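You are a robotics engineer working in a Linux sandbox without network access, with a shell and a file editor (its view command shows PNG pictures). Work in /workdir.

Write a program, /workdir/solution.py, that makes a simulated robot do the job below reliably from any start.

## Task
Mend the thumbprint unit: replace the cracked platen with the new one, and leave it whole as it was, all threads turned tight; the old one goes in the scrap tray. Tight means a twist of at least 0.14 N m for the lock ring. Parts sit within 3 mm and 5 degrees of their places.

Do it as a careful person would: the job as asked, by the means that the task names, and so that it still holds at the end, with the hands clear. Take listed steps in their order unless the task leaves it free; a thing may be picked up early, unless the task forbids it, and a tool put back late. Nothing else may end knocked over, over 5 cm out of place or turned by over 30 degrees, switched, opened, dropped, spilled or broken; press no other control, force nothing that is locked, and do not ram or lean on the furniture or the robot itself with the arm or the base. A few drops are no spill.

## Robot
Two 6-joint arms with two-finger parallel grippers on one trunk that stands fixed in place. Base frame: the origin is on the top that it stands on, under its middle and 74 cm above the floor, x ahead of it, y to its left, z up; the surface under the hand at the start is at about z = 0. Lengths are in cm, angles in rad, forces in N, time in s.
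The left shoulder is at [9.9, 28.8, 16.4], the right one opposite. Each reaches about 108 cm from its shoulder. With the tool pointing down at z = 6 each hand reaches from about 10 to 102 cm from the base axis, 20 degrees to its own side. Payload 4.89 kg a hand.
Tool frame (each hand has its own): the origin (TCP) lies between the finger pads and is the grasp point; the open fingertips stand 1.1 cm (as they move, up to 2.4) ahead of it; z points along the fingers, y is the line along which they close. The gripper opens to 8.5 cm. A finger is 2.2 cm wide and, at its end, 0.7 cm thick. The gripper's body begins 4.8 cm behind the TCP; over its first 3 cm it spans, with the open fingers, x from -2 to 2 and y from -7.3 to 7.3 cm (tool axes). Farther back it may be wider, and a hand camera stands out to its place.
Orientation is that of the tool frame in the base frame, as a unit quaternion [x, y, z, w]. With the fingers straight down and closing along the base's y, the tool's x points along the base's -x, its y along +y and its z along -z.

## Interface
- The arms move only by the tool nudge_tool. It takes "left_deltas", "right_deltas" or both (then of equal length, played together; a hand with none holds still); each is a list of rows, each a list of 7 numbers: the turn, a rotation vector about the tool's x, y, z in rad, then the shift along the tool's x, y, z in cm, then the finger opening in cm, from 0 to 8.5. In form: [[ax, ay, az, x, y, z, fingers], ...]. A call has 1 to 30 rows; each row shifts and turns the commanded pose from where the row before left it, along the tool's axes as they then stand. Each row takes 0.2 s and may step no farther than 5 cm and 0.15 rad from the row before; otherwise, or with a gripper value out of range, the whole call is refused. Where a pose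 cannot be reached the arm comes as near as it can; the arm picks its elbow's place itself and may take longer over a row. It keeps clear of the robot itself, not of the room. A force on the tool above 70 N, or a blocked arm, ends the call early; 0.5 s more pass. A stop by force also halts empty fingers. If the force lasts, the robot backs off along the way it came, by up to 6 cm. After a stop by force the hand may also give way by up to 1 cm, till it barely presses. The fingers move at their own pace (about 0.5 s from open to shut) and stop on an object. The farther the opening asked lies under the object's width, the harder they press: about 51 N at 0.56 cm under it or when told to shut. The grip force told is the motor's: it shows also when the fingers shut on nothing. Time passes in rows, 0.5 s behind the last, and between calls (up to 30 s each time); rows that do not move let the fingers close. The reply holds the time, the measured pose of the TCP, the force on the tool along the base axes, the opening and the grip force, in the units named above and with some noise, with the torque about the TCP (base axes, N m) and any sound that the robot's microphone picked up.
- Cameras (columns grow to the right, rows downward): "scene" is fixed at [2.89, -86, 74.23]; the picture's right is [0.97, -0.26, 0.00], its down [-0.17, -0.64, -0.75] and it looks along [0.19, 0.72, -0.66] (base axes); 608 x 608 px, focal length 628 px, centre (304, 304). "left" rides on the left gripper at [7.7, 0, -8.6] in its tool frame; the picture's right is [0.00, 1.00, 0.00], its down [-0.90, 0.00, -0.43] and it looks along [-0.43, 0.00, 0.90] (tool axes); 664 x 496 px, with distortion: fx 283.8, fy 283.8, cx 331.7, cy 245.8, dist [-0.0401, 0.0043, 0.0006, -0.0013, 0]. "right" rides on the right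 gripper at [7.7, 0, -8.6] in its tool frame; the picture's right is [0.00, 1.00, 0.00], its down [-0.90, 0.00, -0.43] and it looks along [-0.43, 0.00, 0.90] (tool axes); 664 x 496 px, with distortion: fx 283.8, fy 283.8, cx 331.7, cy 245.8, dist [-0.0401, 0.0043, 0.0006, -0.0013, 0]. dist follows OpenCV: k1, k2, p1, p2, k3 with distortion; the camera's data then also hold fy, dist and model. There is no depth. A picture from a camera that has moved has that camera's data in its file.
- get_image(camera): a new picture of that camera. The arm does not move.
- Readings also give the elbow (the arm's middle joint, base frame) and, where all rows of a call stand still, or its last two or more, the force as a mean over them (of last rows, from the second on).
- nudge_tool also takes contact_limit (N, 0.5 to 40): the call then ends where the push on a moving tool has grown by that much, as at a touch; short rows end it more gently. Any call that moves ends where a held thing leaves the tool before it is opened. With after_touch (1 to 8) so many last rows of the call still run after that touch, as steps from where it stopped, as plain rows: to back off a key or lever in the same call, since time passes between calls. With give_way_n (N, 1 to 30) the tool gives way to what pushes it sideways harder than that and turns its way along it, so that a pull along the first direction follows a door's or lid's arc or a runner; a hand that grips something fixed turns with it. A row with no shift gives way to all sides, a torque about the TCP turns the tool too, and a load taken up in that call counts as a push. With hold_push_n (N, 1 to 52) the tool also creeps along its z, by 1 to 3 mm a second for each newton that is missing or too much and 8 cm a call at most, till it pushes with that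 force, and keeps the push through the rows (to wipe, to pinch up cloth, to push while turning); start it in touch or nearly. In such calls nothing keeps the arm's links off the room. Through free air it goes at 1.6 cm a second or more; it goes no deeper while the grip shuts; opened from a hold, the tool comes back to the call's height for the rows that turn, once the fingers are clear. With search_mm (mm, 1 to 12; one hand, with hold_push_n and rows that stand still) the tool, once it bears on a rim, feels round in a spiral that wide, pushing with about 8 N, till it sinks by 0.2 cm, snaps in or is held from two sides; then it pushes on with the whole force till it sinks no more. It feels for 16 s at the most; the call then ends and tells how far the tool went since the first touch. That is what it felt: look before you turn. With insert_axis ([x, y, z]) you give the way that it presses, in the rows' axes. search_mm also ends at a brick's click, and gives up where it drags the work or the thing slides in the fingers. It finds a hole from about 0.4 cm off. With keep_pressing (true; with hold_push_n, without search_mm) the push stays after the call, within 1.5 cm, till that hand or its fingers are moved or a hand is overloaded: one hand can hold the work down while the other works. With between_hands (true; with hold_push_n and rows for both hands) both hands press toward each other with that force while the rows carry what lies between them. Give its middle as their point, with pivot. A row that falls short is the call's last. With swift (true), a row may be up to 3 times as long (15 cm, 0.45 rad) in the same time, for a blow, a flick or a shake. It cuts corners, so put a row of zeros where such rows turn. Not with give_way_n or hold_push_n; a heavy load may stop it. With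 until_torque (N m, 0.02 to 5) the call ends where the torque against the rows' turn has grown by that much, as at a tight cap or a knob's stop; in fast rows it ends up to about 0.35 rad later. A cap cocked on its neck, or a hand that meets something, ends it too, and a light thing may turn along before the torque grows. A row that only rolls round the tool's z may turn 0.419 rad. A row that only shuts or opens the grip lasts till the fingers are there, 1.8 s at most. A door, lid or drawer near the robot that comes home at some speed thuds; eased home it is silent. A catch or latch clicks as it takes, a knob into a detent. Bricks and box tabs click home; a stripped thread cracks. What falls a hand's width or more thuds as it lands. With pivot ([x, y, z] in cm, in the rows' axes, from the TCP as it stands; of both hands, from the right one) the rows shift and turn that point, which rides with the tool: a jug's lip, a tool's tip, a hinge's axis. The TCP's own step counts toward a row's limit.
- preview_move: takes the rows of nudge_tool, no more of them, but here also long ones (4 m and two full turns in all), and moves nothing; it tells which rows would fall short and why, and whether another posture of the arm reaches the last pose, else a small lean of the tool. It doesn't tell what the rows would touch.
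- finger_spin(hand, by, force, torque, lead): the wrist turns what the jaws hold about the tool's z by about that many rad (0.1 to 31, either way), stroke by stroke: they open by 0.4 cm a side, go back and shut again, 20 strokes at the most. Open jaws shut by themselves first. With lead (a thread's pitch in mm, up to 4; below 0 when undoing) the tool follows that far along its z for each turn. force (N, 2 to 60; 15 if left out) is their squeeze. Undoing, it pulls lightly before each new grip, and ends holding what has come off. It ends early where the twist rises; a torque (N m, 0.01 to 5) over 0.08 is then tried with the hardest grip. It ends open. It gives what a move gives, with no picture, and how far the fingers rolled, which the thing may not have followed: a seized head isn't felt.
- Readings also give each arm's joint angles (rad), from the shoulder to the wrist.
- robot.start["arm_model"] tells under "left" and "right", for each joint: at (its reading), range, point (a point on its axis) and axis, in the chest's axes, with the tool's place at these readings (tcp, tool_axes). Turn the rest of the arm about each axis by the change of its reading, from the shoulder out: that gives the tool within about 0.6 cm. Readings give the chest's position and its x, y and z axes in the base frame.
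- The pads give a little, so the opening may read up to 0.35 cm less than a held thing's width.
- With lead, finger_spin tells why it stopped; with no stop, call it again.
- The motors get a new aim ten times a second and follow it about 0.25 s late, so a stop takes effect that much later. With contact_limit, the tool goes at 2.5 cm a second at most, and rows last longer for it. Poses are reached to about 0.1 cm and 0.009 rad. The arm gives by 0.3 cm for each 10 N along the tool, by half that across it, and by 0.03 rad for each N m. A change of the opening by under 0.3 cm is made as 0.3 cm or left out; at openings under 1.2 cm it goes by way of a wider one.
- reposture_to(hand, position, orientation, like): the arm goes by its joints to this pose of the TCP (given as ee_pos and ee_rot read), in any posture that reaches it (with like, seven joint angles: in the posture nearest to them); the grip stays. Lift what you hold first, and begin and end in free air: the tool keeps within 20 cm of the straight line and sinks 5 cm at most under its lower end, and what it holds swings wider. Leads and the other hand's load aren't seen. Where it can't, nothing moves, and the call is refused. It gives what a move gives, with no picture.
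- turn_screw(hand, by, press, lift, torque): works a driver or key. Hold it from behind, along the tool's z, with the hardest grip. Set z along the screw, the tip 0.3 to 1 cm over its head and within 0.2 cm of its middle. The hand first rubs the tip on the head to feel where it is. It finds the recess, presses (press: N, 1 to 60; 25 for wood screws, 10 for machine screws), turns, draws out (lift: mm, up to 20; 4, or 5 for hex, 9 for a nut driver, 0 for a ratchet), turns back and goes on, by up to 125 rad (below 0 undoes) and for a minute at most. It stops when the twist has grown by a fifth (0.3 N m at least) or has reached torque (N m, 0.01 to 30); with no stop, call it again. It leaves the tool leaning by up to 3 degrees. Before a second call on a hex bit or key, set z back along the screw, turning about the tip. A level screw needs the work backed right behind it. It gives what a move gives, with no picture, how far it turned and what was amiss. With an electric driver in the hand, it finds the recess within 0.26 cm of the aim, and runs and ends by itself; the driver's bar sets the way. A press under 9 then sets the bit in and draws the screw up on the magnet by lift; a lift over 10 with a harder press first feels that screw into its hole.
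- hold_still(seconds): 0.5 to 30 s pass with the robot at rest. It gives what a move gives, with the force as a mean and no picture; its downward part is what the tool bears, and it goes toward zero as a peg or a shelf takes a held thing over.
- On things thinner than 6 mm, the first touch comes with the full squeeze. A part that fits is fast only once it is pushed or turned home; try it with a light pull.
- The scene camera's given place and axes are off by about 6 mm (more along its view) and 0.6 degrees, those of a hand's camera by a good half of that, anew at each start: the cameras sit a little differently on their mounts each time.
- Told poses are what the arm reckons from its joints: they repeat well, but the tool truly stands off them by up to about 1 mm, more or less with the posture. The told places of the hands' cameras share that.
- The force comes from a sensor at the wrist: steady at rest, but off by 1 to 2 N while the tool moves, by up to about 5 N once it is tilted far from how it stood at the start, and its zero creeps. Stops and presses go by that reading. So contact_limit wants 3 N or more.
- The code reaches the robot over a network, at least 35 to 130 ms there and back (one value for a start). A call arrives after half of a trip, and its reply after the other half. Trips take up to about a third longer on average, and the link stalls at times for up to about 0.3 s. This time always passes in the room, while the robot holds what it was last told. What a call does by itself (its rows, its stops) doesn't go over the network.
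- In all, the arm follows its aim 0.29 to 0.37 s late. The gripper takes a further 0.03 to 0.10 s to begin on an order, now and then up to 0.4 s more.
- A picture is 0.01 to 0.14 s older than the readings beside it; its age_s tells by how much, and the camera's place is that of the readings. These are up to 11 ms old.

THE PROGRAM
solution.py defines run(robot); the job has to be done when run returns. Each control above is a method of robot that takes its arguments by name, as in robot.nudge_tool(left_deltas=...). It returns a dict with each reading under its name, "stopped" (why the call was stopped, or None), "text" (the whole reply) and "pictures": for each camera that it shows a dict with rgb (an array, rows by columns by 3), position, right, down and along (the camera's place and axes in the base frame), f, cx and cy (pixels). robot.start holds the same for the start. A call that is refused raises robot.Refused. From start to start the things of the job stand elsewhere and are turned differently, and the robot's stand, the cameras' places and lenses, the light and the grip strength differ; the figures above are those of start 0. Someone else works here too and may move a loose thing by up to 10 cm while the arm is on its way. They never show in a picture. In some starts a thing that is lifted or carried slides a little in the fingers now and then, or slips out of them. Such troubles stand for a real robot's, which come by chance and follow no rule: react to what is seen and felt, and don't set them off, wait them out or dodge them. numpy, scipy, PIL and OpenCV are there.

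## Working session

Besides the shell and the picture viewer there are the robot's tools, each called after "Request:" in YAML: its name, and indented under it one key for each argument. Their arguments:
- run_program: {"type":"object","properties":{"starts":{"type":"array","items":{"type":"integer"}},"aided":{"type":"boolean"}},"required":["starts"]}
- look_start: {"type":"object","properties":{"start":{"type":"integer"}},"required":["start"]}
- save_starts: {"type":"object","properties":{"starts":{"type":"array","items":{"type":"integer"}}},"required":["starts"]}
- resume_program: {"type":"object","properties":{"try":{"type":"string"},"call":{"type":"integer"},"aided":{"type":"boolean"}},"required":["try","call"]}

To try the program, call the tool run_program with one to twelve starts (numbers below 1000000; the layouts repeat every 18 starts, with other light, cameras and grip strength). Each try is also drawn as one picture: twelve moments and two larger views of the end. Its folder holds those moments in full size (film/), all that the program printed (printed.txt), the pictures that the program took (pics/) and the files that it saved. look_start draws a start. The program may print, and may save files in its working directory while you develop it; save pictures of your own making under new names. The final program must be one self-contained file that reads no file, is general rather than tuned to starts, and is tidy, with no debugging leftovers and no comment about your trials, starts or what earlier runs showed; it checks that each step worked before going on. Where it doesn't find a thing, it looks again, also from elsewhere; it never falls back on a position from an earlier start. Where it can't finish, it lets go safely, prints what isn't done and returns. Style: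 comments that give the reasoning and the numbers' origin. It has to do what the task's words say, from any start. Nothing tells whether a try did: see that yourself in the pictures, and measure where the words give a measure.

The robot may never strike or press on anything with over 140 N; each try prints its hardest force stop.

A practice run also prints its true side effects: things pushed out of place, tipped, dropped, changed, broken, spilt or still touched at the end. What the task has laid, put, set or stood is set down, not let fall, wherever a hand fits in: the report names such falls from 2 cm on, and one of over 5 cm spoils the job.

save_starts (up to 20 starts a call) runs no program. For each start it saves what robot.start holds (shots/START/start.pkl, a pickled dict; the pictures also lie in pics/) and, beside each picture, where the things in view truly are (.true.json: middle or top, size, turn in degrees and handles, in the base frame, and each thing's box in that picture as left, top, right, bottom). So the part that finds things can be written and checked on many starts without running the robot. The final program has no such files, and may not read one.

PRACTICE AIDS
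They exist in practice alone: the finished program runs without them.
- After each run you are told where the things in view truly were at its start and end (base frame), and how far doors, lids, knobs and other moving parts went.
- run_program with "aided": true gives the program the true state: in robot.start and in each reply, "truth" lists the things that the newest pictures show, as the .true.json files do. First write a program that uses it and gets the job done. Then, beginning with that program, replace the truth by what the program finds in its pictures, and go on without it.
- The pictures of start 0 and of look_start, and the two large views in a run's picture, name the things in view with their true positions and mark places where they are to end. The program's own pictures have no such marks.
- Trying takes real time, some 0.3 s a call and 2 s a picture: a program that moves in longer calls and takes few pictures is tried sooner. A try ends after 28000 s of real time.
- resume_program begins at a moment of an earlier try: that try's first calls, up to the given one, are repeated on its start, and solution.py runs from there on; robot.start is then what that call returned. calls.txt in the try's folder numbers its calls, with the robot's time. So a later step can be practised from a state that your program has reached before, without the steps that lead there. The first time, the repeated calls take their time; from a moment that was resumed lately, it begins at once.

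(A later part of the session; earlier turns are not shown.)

```bash
cd /workdir && ls && ls dev dev/src && wc -l dev/src/*.py && cat dev/build.sh && cat dev/inj.py && cat dev/debug.py
```

```text
dev
pics
runs
shots
solution.py
start0
dev:
build.sh
builds
cov.py
debug.py
e1.py
e2.py
e3.py
e4.py
e5.py
e6.py
e7.py
geo.py
inj.py
lg.sh
lib.py
lib2.py
mont.py
mounts.pkl
old
pm.py
src
sum.sh
t1.py
t10.py
t11.py
t12.py
t13.py
t2.py
t3.py
t4.py
t5.py
t6.py
t7.py
t8.py
t9.py
vis0.py
vt.py
x1.py
x2.py
x3.py
x4.py

dev/src:
a_head.py
b_geo.py
c_hand.py
d_bench.py
e_handling.py
f_job.py
   22 dev/src/a_head.py
  480 dev/src/b_geo.py
  256 dev/src/c_hand.py
  223 dev/src/d_bench.py
  250 dev/src/e_handling.py
  263 dev/src/f_job.py
 1494 total
#!/bin/bash
cd /workdir
if [ "$1" = final ]; then python3 dev/strip.py > solution.py; else cat dev/src/*.py dev/debug.py $1 > solution.py; fi
mkdir -p dev/builds; n=$(ls runs | tail -1 | cut -c1-3); cp solution.py dev/builds/$(printf %03d $((10#$n + 1))).py
python3 -c "import ast;ast.parse(open('solution.py').read())" && wc -l solution.py

# ===== practice: let a carried part go at random moments =====
import random
_seed = random.SystemRandom().randrange(10 ** 6); _rng = random.Random(_seed); _drops = [0]
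_go = Hand.go
def _dropping_go(self, *targets, step=3.0):
    for target in targets:
        far = np.linalg.norm((target - self.pose)[:3, 3])
        if self.held and far > 3 and _drops[0] < 2 and _rng.random() < (0.06 if self.held is OLD else 0.08):
            way = self.path(self.pose, target, 2.0)
            self.play(self.rows(way[:_rng.randrange(1, len(way)) + 1]))
            _drops[0] += 1
            note('INJECT drop', self.held.name, self.pose[:3, 3], _seed); print('drop', self.held.name, np.round(self.pose[:3, 3]))
            self.robot.nudge_tool(**{f'{self.side}_deltas': [[0] * 6 + [self.held.width + 1.2]] * 3})
            self.play([STILL] * 3)
        _go(self, target, step=step)
Hand.go = _dropping_go


# ===== development hooks =====
import pickle, traceback
np.set_printoptions(precision=2, suppress=True, linewidth=250)
_log = open('log.txt', 'w'); _n = [0]; _state = {}
def note(*a):
    f = lambda x: round(float(x), 2) if isinstance(x, (float, np.floating)) else x
    print(f"{_state['r'].get('time', 0):6.1f} c{_state.get('calls', 0)}", *map(f, a), file=_log, flush=True)
def _look(self):
    got = self.robot.get_image(camera=self.side); picture = got['pictures'][self.side]
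    pic = dict(picture); pic['truth'] = got.get('truth'); pic['cam'] = self.side; pic['mount'] = self.mount.copy()
    pic['reply'] = {k: v for k, v in self.readings.items() if k not in ('pictures', 'arm_model', 'truth')}
    pic['held'] = self.held and self.held.name; pic['grasp'] = self.grasp
    pic['rgb'] = cv2.imencode('.png', pic['rgb'])[1]
    pickle.dump(pic, open(f'v{_n[0]:03d}.pkl', 'wb'))
    t = {x['name']: x for x in got.get('truth') or []}
    note(f'  v{_n[0]:03d}', self.side[0], self.pose[:3, 3], round(self.heading(self.pose), 2), ' '.join(
        f"{k.split()[-1][:4] if k != 'cracked platen' else 'old'}{x['centre'][0]},{x['centre'][1]},{x['foot_top_z'][0]}" + (f"/t{x['tilt']}" if x['tilt'] else '') + (f"/y{x['yaw']:.0f}" if k in ('thumbprint unit', 'finger guide') else '')
        for k, x in t.items() if 'centre' in x and k not in ('leaflet',)))
    _n[0] += 1
    return View(picture, self.reads('ee_pos'), float(self.reads('finger_gap')), self.mount)
Hand.look = _look
class _Spy:
    def __init__(s, robot): s._r = robot; s.start = robot.start; s.Refused = robot.Refused
    def __getattr__(s, name):
        def call(**kw):
            _state['calls'] = _state.get('calls', 0) + 1
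            got = getattr(s._r, name)(**kw)
            if got.get('stopped') and not (kw.get('contact_limit') and 'changed by' in got['stopped']): note('   STOP', got['stopped'][:200])
            for k in got:
                if 'sound' in k or 'heard' in k: note('   SOUND', k, got[k], got.get('right_force'), got.get('left_force'))
                if 'fall short' in k: note('   SHORT', k, str(got[k])[:200])
            return got
        return call
_init = Hand.__init__
def _hinit(self, robot, side, readings): _init(self, robot, side, readings); _state['r'] = readings
Hand.__init__ = _hinit
import sys
_hit = set()
def _line(code, n):
    if code.co_filename.endswith('solution.py'): _hit.add(n)
    return sys.monitoring.DISABLE
sys.monitoring.use_tool_id(1, 'cov'); sys.monitoring.register_callback(1, sys.monitoring.events.LINE, _line); sys.monitoring.set_events(1, sys.monitoring.events.LINE)
_run = run
def run(robot):
    try: _run(_Spy(robot))
    except Exception as e:
        note('CRASH', traceback.format_exc()); print('CRASH', repr(e))
    open('cov.txt', 'w').write(' '.join(map(str, sorted(_hit))))
    print('time', _state['r']['time'], 'calls', _state['calls'], 'pics', _n[0])
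```

```bash
cd /workdir && cat dev/src/a_head.py dev/src/b_geo.py
```

```text
"""Replace the cracked platen of the thumbprint unit.

The unit is a stack: a square finger guide pushed on over a brass lock ring, which is screwed on over
a rubber seal, which clings to the glass of the platen, which lies loose in the neck. One hand takes
the stack apart and builds it again round the new platen. The other pulls the cracked platen out of
the seal and lays it in the tray.

The fits leave about half a millimetre, far less than the hand cameras' mounts are known to. So the
working hand first finds its camera's true mount from views all round the unit. From then on each
thing is placed by fitting its outline to the edges in a picture, right before it is touched.

Units are cm, rad, N and N m. A pose is a 4 x 4 matrix in the base frame.
"""
from collections import namedtuple
from contextlib import suppress
from functools import partial
from itertools import combinations, islice, product

import cv2
import numpy as np
from scipy.spatial.transform import Rotation


# ---------------------------------------------------------------------------------------------------
# Poses

X, Y, Z = np.eye(3)


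def pose_of(place=(0, 0, 0), turn=(0, 0, 0)):
    """The pose at a place, turned by a rotation vector."""
    pose = np.eye(4)
    pose[:3, :3] = Rotation.from_rotvec(np.array(turn, float)).as_matrix()
    pose[:3, 3] = place
    return pose


def moved(pose, points):
    return np.asarray(points, float) @ pose[:3, :3].T + pose[:3, 3]


def shifted(pose, by):
    return pose_of(by) @ pose


def apart(first, second):
    """The level distance between places."""
    return np.linalg.norm((first - second)[..., :2], axis=-1)


def yaw_of(pose):
    return np.arctan2(pose[1, 0], pose[0, 0])


def lean_of(pose):
    """The angle between a pose's z and the vertical."""
    return np.arccos(np.clip(pose[2, 2], -1, 1))


def wrapped(angle, period=2 * np.pi):
    return (angle + period / 2) % period - period / 2


def grid(half, step, first=X, second=Y):
    """The shifts of a square raster in the plane of two directions."""
    run = np.arange(-round(half / step), round(half / step) + 1) * step
    return (run[:, None, None] * first + run[None, :, None] * second).reshape(-1, 3)


# ---------------------------------------------------------------------------------------------------
# The things. Each is a list of convex shapes, stacked about the middle of its foot. The
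# sizes were measured in close pictures, and between the fingers.

# cue: the step in red, green and blue on entering the outline (ANY: any step; None: nor has it a colour).
# solid: whether the shape hides those behind it; a rim drawn on a face does not.
Shape = namedtuple('Shape', 'points cue solid')

DARK, BLUE, GREEN = (-0.4, -0.65, -0.65), (-0.7, -0.15, 0.7), (-0.8, 0.55, 0.25)
BRASS, ORANGE, RED, ANY = (0.5, 0.3, -0.8), (0.7, -0.25, -0.65), (0.5, -0.6, -0.6), (0, 0, 0)


def drum(diameter, *heights):
    around = np.linspace(0, 2 * np.pi, 72, endpoint=False)
    return np.array([[diameter / 2 * np.cos(a), diameter / 2 * np.sin(a), z] for z in heights for a in around])


def block(length, width, low, high, rounding=0.0):
    corners = np.array([[a * (length / 2 - rounding), b * (width / 2 - rounding), z]
                        for a in (-1, 1) for b in (-1, 1) for z in (low + rounding, high - rounding)])
    if not rounding:
        return corners
    ball = np.concatenate([drum(2 * np.cos(a), np.sin(a))[::6] for a in np.linspace(-np.pi / 2, np.pi / 2, 7)])
    return (corners[:, None] + rounding * ball).reshape(-1, 3)


def raised(shapes, by):
    return [shape._replace(points=shape.points + by * Z) for shape in shapes]


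def rim(diameter, z):
    return Shape(drum(diameter, z), None, False)


def platen_shapes(cue, bare=1.8):
    """A glass with a rounded edge on a metal foot, which mirrors its surroundings and so has no colour."""
    return [Shape(np.r_[drum(2.17, bare, 3.08), drum(1.98, 3.18)], cue, True), Shape(drum(2.78, 0, 1.8), None, True)]


class Thing:
    """colour: a test on a pixel's log(green / red), log(blue / green) and log brightness against the table.
    period: the turn after which it looks the same (0: round).  seat: its foot's height in the unit.
    grip: the height over its foot of the spot that the fingers aim at; their tips go 0.6 cm past it.
    """

    def __init__(self, name, shapes, colour, period=0.0, grip=0.0, seat=0.0):
        self.name, self.shapes, self.colour, self.period, self.grip, self.seat = name, shapes, colour, period, grip, seat
        self.points = np.concatenate([shape.points for shape in shapes])
        self.width, _, self.height = np.ptp(self.points, axis=0)
        self.middle = self.height / 2 * Z
        self.radius = np.linalg.norm(self.points[:, :2], axis=1).max()
        self.opening = self.width + 1.7
        self.tops = np.concatenate([grid(0.5, 0.125) * np.ptp(shape.points, axis=0) + shape.points[:, 2].max() * Z
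                                    for shape in shapes if shape.solid])


UNIT = Thing('unit', [Shape(block(8.04, 8.04, 1.33, 5.04, 0.46), BLUE, True), Shape(block(13, 12, 0, 1.47, 0.3), DARK, True)],
             lambda green, blue, light: (green + blue > 0.33) & (blue > 0.14), np.pi)
TRAY = Thing('scrap tray', [Shape(block(13, 10, 0, 2.8, 0.3), RED, True)],
             lambda green, blue, light: (green < -0.5) & (blue > -0.45), np.pi)
GUIDE = Thing('finger guide', [rim(2.73, 3.85), Shape(block(5.5, 5.5, 0, 3.85), DARK, True), Shape(block(4.92, 4.92, 0, 0), None, False)],
              lambda green, blue, light: (light < -0.3) & (abs(green + 0.1) < 0.22) & (abs(blue) < 0.3),
              np.pi / 2, grip=1.6, seat=5.0)
RING = Thing('lock ring', [rim(2.35, 2.85), Shape(drum(4.38, 0, 2.85), BRASS, True), rim(3.55, 0)],
             lambda green, blue, light: (green > -0.6) & (blue < -0.45), grip=1.35, seat=5.6)
# The fingertips stop just above the seal's foot, so that it can be set on the table.
SEAL = Thing('seal', [rim(2.29, 0.8), Shape(drum(3.4, 0, 0.8), ORANGE, True)],
             lambda green, blue, light: (green < -0.5) & (blue < -0.4), grip=0.72, seat=7.3)
# A platen is held by its metal foot, with the fingertips just above the 0.8 cm that sink into the neck.
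NEW = Thing('new platen', [*platen_shapes(GREEN), rim(2.78, 1.8)], lambda green, blue, light: (green > 0.33) & (blue < -0.13), grip=1.6, seat=5.5)
OLD = Thing('cracked platen', platen_shapes(ANY),
            lambda green, blue, light: (abs(green + 0.1) < 0.17) & (abs(blue + 0.45) < 0.25), grip=1.6, seat=5.5)
# The seal clings to the glass, so it brings the cracked platen along.
PAIR = Thing('seal with the cracked platen', [*platen_shapes(None, 2.6), *raised(SEAL.shapes[1:], 1.8)],
             SEAL.colour, grip=2.3, seat=5.5)
WHOLE = Thing('unit', raised(GUIDE.shapes[1:2], GUIDE.seat) + UNIT.shapes, UNIT.colour, np.pi)
STACK = block(5.6, 5.6, 5, 9)  # the room on the unit that its parts may fill


# ---------------------------------------------------------------------------------------------------
# Pictures

# The hand camera's nominal pose in the tool frame, as the robot's readings give it.
CAMERA = pose_of((7.68, 0, -8.56), -np.radians(25.47) * Y) @ pose_of(turn=np.pi / 2 * Z)


def tip_ahead(opening):
    """How far the fingertips stand ahead of the TCP; they swing forward as they close."""
    return np.interp(opening, [0, 3.0, 4.4, 5.5, 8.5], [2.41, 2.39, 2.23, 2.04, 1.12])


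class View:
    """A hand camera's picture, with the tool's pose and the camera's correction (mount) that go with it."""

    def __init__(self, picture, tcp, opening, mount):
        self.rgb = cv2.GaussianBlur(picture['rgb'].astype(np.float32), (0, 0), 0.7)
        self.focal = np.array([picture['f'], picture['fy']])
        self.centre = np.array([picture['cx'], picture['cy']])
        self.lens = np.array(picture['dist'], float)
        self.opening = opening
        red, green, blue = np.log(cv2.GaussianBlur(self.rgb, (0, 0), 1.0) + 6).transpose(2, 0, 1)
        self.tints = green - red, blue - green, green - np.median(green[:250])  # the upper half is mostly table
        # The picture's axes have more digits than the tool's quaternion, but its place wanders by
        # over a millimetre against the TCP's, and it is by the TCP that the arm is steered.
        axes = Rotation.from_matrix(np.array([picture['right'], picture['down'], picture['along']]).T)
        self.tool = pose_of(tcp, axes.as_rotvec()) @ pose_of(turn=Rotation.from_matrix(CAMERA[:3, :3].T).as_rotvec())
        self.set_mount(mount)

    def set_mount(self, mount):
        self.camera = self.tool @ CAMERA @ pose_of(mount[:3], mount[3:])

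    def project(self, points):
        seen = (points - self.camera[:3, 3]) @ self.camera[:3, :3]
        x, y = (seen[..., k] / np.maximum(seen[..., 2], 0.5) for k in (0, 1))
        r = np.minimum(x * x + y * y, 4.0)  # beyond the picture's corners the lens formula folds back
        k1, k2, p1, p2, k3 = self.lens
        bent = np.stack([x * k + 2 * p1 * x * y + p2 * (r + 2 * x * x),
                         y * k + 2 * p2 * x * y + p1 * (r + 2 * y * y)], -1)
        return bent * self.focal + self.centre

    def at_height(self, pixels, z):
        """Where the rays through these pixels come down to the height z."""
        flat = (np.reshape(pixels, (-1, 1, 2)) - self.centre) / self.focal
        flat = cv2.undistortPoints(flat, np.eye(3), self.lens)[:, 0]
        rays = np.c_[flat, np.ones(len(flat))] @ self.camera[:3, :3].T
        return self.camera[:3, 3] + rays * ((z - self.camera[2, 3]) / np.minimum(rays[:, 2:], -0.05))

    def cover(self, mask, points, margin=3):
        hull = cv2.convexHull(np.round(self.project(points)).astype(np.int32))
        cv2.fillConvexPoly(mask, hull, 1)
        if margin:
            cv2.polylines(mask, [hull], True, 1, 2 * margin)
        return mask

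    def hidden(self, *clouds):
        """A mask of the picture's border, the gripper, and what these point clouds span."""
        mask = np.ones(self.rgb.shape[:2], np.uint8)
        mask[4:-4, 4:-4] = 0
        half, tip = self.opening / 2, tip_ahead(self.opening)
        pad = [[x, y, z] for x in (-1.15, 1.15) for y in (half, half + 0.8) for z in (tip, tip - 4)]
        link = [[x, half + y, tip - 1.6] for x in (-1.2, 1.2) for y in (0.7, 1.4)]
        link += [[x, y, z] for x in (-2, 2) for y, z in ((half + 0.2, tip - 4.2), (half + 3.5, tip - 4.2), (7.5, -5.5))]
        for side in ([1, 1, 1], [1, -1, 1]):
            self.cover(mask, moved(self.tool, np.multiply(pad, side)))
            self.cover(mask, moved(self.tool, np.multiply(link, side)))
        self.cover(mask, moved(self.tool, block(4, 15, -7, -5.2)))
        for cloud in clouds:
            self.cover(mask, cloud, 5)
        return mask

    def bare_table(self):
        """Where the picture shows the teal table top, or a glare so wide and even that only it can be."""
        green, blue, light = self.tints
        teal = (green > 0.025) & (green < 0.33) & (blue > -0.2) & (blue < 0.1) & (light > -0.7)
        glare = cv2.erode(self.rgb[..., 1], np.ones((15, 15))) > 215
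        return cv2.morphologyEx((teal | glare).astype(np.uint8), cv2.MORPH_OPEN, np.ones((9, 9))) > 0


def lookup(image, pixels):
    """The image's nearest values; pixels outside take those of its border."""
    pixels = np.clip(np.round(pixels).astype(int), 0, [image.shape[1] - 1, image.shape[0] - 1])
    return image[pixels[..., 1], pixels[..., 0]]


# ---------------------------------------------------------------------------------------------------
# Fitting outlines to edges

def nearest_first(view, shapes, pose):
    eye = (view.camera[:3, 3] - pose[:3, 3]) @ pose[:3, 2]
    return sorted(shapes, key=lambda shape: (round(max(shape.points[:, 2].min() - eye, eye - shape.points[:, 2].max(), 0), 3),
                                             shape.solid))


def outline(view, shapes, pose, mask):
    """Points every 3 px along the visible outlines: their places on the thing, outward normals and cues."""
    mask = mask.copy()
    found = []
    for shape in nearest_first(view, shapes, pose):
        cloud = moved(pose, shape.points)
        pixels = view.project(cloud)
        first = cv2.convexHull(pixels.astype(np.float32), returnPoints=False)[:, 0]
        second = np.roll(first, -1)
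        sides = pixels[second] - pixels[first]
        lengths = np.linalg.norm(sides, axis=1) + 1e-9
        ends = np.cumsum(lengths)
        along = np.arange(1.5, min(ends[-1], 3000), 3.0)
        k = np.searchsorted(ends, along)
        rest = ((ends[k] - along) / lengths[k])[:, None]
        points = shape.points[first[k]] * rest + shape.points[second[k]] * (1 - rest)
        normals = np.c_[sides[k, 1], -sides[k, 0]] / lengths[k, None]
        cues = np.tile(shape.cue or ANY, (len(k), 1))
        found.append(np.c_[points, normals, cues][lookup(mask, view.project(moved(pose, points))) == 0])
        if shape.solid:
            view.cover(mask, cloud)
    return np.split(np.concatenate(found), [3, 5], axis=1)


def contrast(steps, cues):
    """How strong colour steps (..., point, rgb) are in the sense of each point's cue."""
    return np.where(cues.any(axis=1), (steps * cues).sum(-1), 0.7 * np.linalg.norm(steps, axis=-1))


def nearest_edges(view, pixels, normals, cues, reach):
    """For each outline point the best edge within reach (px) across it, and a weight for its strength."""
    run = np.arange(-reach - 1.5, reach + 1.6, 0.5)
    across = pixels + run[:, None, None] * normals
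    profile = np.mean([cv2.remap(view.rgb, (across + side * normals[:, ::-1] * [-1, 1]).astype(np.float32), None,
                                 cv2.INTER_LINEAR) for side in (-1.2, 0, 1.2)], axis=0)
    strength = contrast(profile[:-2] - profile[2:], cues)
    before, here, after = strength[:-2], strength[1:-1], strength[2:]
    peaks = np.where((here >= before) & (here > after), here, 0)
    best = np.argmax(peaks * np.exp(-0.5 * (run[2:-2, None] / reach) ** 2), axis=0), np.arange(len(pixels))
    bend = np.minimum(before[best] - 2 * here[best] + after[best], -1e-6)
    offset = run[2:-2][best[0]] + 0.25 * np.clip((before[best] - after[best]) / bend, -1, 1)
    # Grain makes steps of up to 2 grey levels a pixel; from 6 on an edge is beyond doubt.
    return pixels + offset[:, None] * normals, np.clip((peaks[best] - 2) / 4, 0, 1)


def coarse(views, masks, shapes, poses, shifts):
    """Each of these poses at the shift where its outline lies on the most edge; the best come first."""
    scores = np.zeros((len(poses), len(shifts)))
    for view, mask in zip(views, masks):
        slopes = np.stack(np.gradient(cv2.GaussianBlur(view.rgb, (0, 0), 1.2), axis=(1, 0)), axis=2)
        slopes[mask > 0] = 0
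        for pose, score in zip(poses, scores):
            found = outline(view, shapes, pose, mask)
            points, normals, cues = (part[::len(part) * len(views) // 250 + 1] for part in found)
            if len(points) >= 10:
                steps = np.einsum('spac,pa->spc', lookup(slopes, view.project(moved(pose, points) + shifts[:, None])), -normals)
                score += np.sqrt(np.clip(contrast(steps, cues) - 1, 0, 12)).mean(axis=1)
    return [shifted(poses[k], shifts[scores[k].argmax()]) for k in np.argsort(-scores.max(axis=1))]


def fit(views, masks, shapes, pose, spread=(1, 1, 0, 0, 0, 0.1), about=None, mount=None, reaches=(5, 3, 2, 1.5)):
    """Move a pose till its outline lies on the edges in all these views.

    spread says how far it may plausibly shift along and turn about the axes of the frame about (0: not
    at all); left out, they let it slide on the table. With a mount, that is corrected too, in place.
    Returns the pose and the share of the outline that has an edge within a pixel.
    """
    about = pose_of(pose[:3, 3]) if about is None else about
    within = np.linalg.inv(about) @ pose
    # The mounts are told to be off by a good 3 mm and 0.3 degrees.
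    spread = np.r_[spread, [0.4] * 3 + [0.006] * 3 if mount is not None else []]
    free = np.flatnonzero(spread)
    change = np.zeros(len(spread))

    def posed(change):
        if mount is not None:
            for view in views:
                view.set_mount(mount + change[6:])
        return about @ pose_of(change[:3], change[3:6]) @ within

    def misses(change):
        now = posed(change)
        return np.concatenate([((view.project(moved(now, points)) - edges) * normals).sum(axis=1)
                               for view, points, normals, edges, _ in pairs])

    for reach in reaches:
        now, pairs = posed(change), []
        for view, mask in zip(views, masks):
            points, normals, cues = outline(view, shapes, now, mask)
            if len(points) >= 10:
                pairs.append((view, points, normals,
                              *nearest_edges(view, view.project(moved(now, points)), normals, cues, reach)))
        if not pairs:
            return pose, 0.0
        sure = np.concatenate([pair[-1] for pair in pairs])
        for _ in range(4):  # Gauss-Newton steps in units of the spread, with stray edges weighted down
            miss = misses(change)
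            slope = np.stack([(misses(change + 1e-3 * spread * np.eye(len(spread))[k]) - miss) * 1e3 for k in free], 1)
            weight = sure / (1 + (miss / max(0.4, reach / 3)) ** 2)
            change[free] -= spread[free] * np.linalg.solve(slope.T @ (slope * weight[:, None]) + np.eye(len(free)),
                                                           slope.T @ (miss * weight) + change[free] / spread[free])
    share = np.mean((np.abs(misses(change)) < 1.0) & (sure > 0.25))
    pose = posed(change)
    if mount is not None:
        mount += change[6:]
    return pose, share


# ---------------------------------------------------------------------------------------------------
# Finding things

def patches(view, thing, mask):
    """The middles and the sizes (px) of the picture's patches of a thing's colour."""
    found = cv2.morphologyEx((thing.colour(*view.tints) & (mask == 0)).astype(np.uint8), cv2.MORPH_OPEN, np.ones((2, 2)))
    _, _, stats, centres = cv2.connectedComponentsWithStats(cv2.morphologyEx(found, cv2.MORPH_CLOSE, np.ones((9, 9))))
    return zip(centres[1:], np.sqrt(stats[1:, cv2.CC_STAT_AREA]))


def likeness(view, thing, pose, mask):
    """How well the thing's colour fills its coloured shapes and keeps out of their surroundings (0 to 1)."""
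    covered, expected = np.zeros_like(mask), np.zeros(mask.shape, bool)
    for shape in nearest_first(view, thing.shapes, pose):
        before = covered.copy()
        if shape.solid:
            view.cover(covered, moved(pose, shape.points), 0)
        if shape.cue and (shape.cue != DARK or thing is GUIDE):
            expected |= covered > before
    near = view.cover(covered, moved(pose, thing.points), 10) > mask
    found = thing.colour(*view.tints)
    return (found & expected)[near].sum() / max((found | expected)[near].sum(), 30)


def merit(views, masks, thing, pose, share):
    """A fit's worth, from 0 to 2: edges alone are fooled by a neighbour's, and colour alone is too blurred."""
    return share + np.mean([likeness(view, thing, pose, mask) for view, mask in zip(views, masks)])


def sightings(view, thing, mask):
    """The poses at which this picture shows the thing standing on the table, each with its share of edge."""
    found = []
    for centre, size in patches(view, thing, mask):
        middle = view.at_height(centre, 0.6 * thing.height)[0]
        distance = np.linalg.norm(middle - view.camera[:3, 3])
        pixel = distance / view.focal[0]
        if distance > 75 or not 0.22 * thing.width < size * pixel < 1.8 * thing.width:
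            continue
        poses = [pose_of(middle * [1, 1, 0], yaw * Z) for yaw in np.arange(0, thing.period or 0.1, np.pi / 24)]
        shifts = grid(0.5 + 0.2 * thing.width, max(2.5 * pixel, 0.03 * thing.width))
        guess = coarse([view], [mask], thing.shapes, poses, shifts)[0]
        # Till the camera's mount is known, things may seem to stand half a centimetre too high or low.
        pose, share = fit([view], [mask], thing.shapes, guess, (1, 1, 0.4, 0, 0, 0.1))
        # The leaflet has pictures of all the parts; the real ones have table round them.
        inner, outer = (view.cover(mask.copy(), moved(pose, thing.points), margin) for margin in (8, 24))
        around = outer > inner
        if share > 0.45 and likeness(view, thing, pose, mask) > 0.25 and view.bare_table()[around].sum() > 0.2 * around.sum():
            found.append((share, shifted(pose, -pose[2, 3] * Z)))
    return sorted(found, key=lambda sighting: -sighting[0])


def agreed(found):
    """The best of the sightings that another view bears out, in a list that is empty if there is none.

    A picture of a thing on the leaflet seems to stand elsewhere from each viewpoint.
    """
    support = [sum(share for share, other in found if np.linalg.norm((other - pose)[:3, 3]) < 2) + 0.1 * own for own, pose in found]
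    return [found[np.argmax(support)][1]] if found and max(support) > 1.25 else []


def alike(thing, pose, to):
    """Of the poses in which a thing looks like this, the one that is turned most like another."""
    turn = pose[:3, :3].T @ to[:3, :3]
    spin = np.arctan2(turn[1, 0] - turn[0, 1], turn[0, 0] + turn[1, 1])
    return pose @ pose_of(turn=(spin - wrapped(spin, thing.period) if thing.period else spin) * Z)


def crossings(views, masks, thing):
    """The places, at whatever height, where rays to patches of a thing's colour meet; the surest first."""
    rays = [(view.camera[:3, 3], view.at_height(centre, 0)[0] - view.camera[:3, 3], size / view.focal[0])
            for view, mask in zip(views, masks) for centre, size in patches(view, thing, mask) if size > 4]
    points = []
    for (here, way, size), (there, other, other_size) in combinations(rays, 2):
        if np.linalg.norm(there - here) > 5:
            far = np.linalg.lstsq(np.c_[way, -other], there - here, rcond=None)[0]
            ends = np.array([here + far[0] * way, there + far[1] * other])
            sizes = far * [size * np.linalg.norm(way), other_size * np.linalg.norm(other)] / thing.width
            if np.linalg.norm(ends[0] - ends[1]) < 1.2 and -1 < ends[0, 2] < 12 and 0.25 < sizes.min() and sizes.max() < 1.5:
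                points.append(ends.mean(axis=0))
    points = np.reshape(points, (-1, 3))
    while len(points):
        near = np.linalg.norm(points[:, None] - points, axis=2) < 2.5
        group = near[near.sum(axis=1).argmax()]
        yield np.median(points[group], axis=0)
        points = points[~group]


def tumbled(views, masks, thing, place):
    """The pose of a part that lies anyhow, its coloured shape near a place; returns it with its merit."""
    middle = next(shape.points.mean(axis=0) for shape in thing.shapes if shape.cue)
    # The seal is the same either way up.
    tilts = (0, 0.35, 0.7, 1.15, np.pi / 2) + ((np.pi,) if thing is not SEAL else ())
    poses = [pose_of(place, heading * Z) @ pose_of(turn=tilt * Y) @ pose_of(-middle, spin * Z)
             for tilt in tilts for heading in np.linspace(0, 2 * np.pi, int(1 + 19 * np.sin(tilt)), endpoint=False)
             for spin in np.arange(0, thing.period or 0.1, 0.27)]
    shifts = (grid(1.0, 0.2)[:, None] + np.linspace(-1, 1, 9)[:, None] * Z).reshape(-1, 3)

    def refined(guess):
        pose, share = fit(views, masks, thing.shapes, guess, (0.5, 0.5, 0.5, 0.2, 0.2, 0.2), pose_of(moved(guess, middle)),
                          reaches=(6, 4, 2.5, 1.5))
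        return pose, merit(views, masks, thing, pose, share)

    best = max(map(refined, coarse(views, masks, thing.shapes, poses, shifts)[:10]), key=lambda one: one[1])
    if thing in (GUIDE, RING):  # only their rims tell their top from their foot
        return max(best, refined(best[0] @ pose_of(2 * middle, np.pi * X)), key=lambda one: one[1])
    return best


def in_fingers(view, thing, pose, carried):
    """The pose of a held part that was last known at this one."""
    views, masks, twist = [view], [view.hidden()], 0.02 * bool(thing.period)
    pads = shifted(view.tool, moved(pose, thing.grip * Z) - view.tool[:3, 3])
    # Its height in the fingers is known from taking it, and better than one picture can tell.
    best, share = fit(views, masks, thing.shapes, pose, (0.3, 0.1, 0, 0, 0, twist), pads)
    found = [(merit(views, masks, thing, best, share), best)]
    if carried:  # it may have slid down the pads, and turned between them
        poses = [pads @ pose_of(turn=tilt * Y) @ np.linalg.inv(pads) @ pose for tilt in np.arange(-0.4, 0.41, 0.1)]
        for guess in [pose] + coarse(views, masks, thing.shapes, poses, grid(1.0, 0.1, pads[:3, 0], pads[:3, 2]) - 0.9 * Z)[:5]:
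            slid, share = fit(views, masks, thing.shapes, guess, (0.5, 0.1, 0.5, 0, 0.2, twist), pads)
            rise = (slid - pose)[2, 3]
            doubt = 0.12 + 0.3 * lean_of(np.linalg.inv(pose) @ slid) + 0.4 * max(rise, 0)
            found.append((merit(views, masks, thing, slid, share) - doubt, slid))
    return max(found, key=lambda one: one[0])[1]


class Table:
    """A map in cells of 1 cm: where bare table has been seen, and where only something else."""

    CELLS = np.stack([*np.meshgrid(np.arange(-15.0, 70), np.arange(-60.0, 61), indexing='ij'), np.zeros((85, 121))], -1)

    def __init__(self):
        self.seen = np.zeros(self.CELLS.shape[:2], bool)
        self.bare = self.seen.copy()

    def add(self, view):
        # One ray that reaches the table proves a cell bare, whatever hides it from other sides.
        pixels = view.project(self.CELLS)
        seen = (lookup(view.hidden(), pixels) == 0) & ((self.CELLS - view.camera[:3, 3]) @ view.camera[:3, 2] > 5)
        self.seen |= seen
        self.bare |= seen & lookup(view.bare_table(), pixels)

    def shun(self, place):
        """Keep a place that has given trouble from being used again."""
        self.bare[apart(self.CELLS, place) < 1.2] = False

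    def strange(self, known):
        """The cells taken by anything 3 cm wide that is none of the known (place, radius) things."""
        taken = self.seen & ~self.bare
        for place, radius in known:
            taken &= apart(self.CELLS, place) > radius
        return cv2.morphologyEx(taken.astype(np.uint8), cv2.MORPH_OPEN, np.ones((3, 3))) > 0
```

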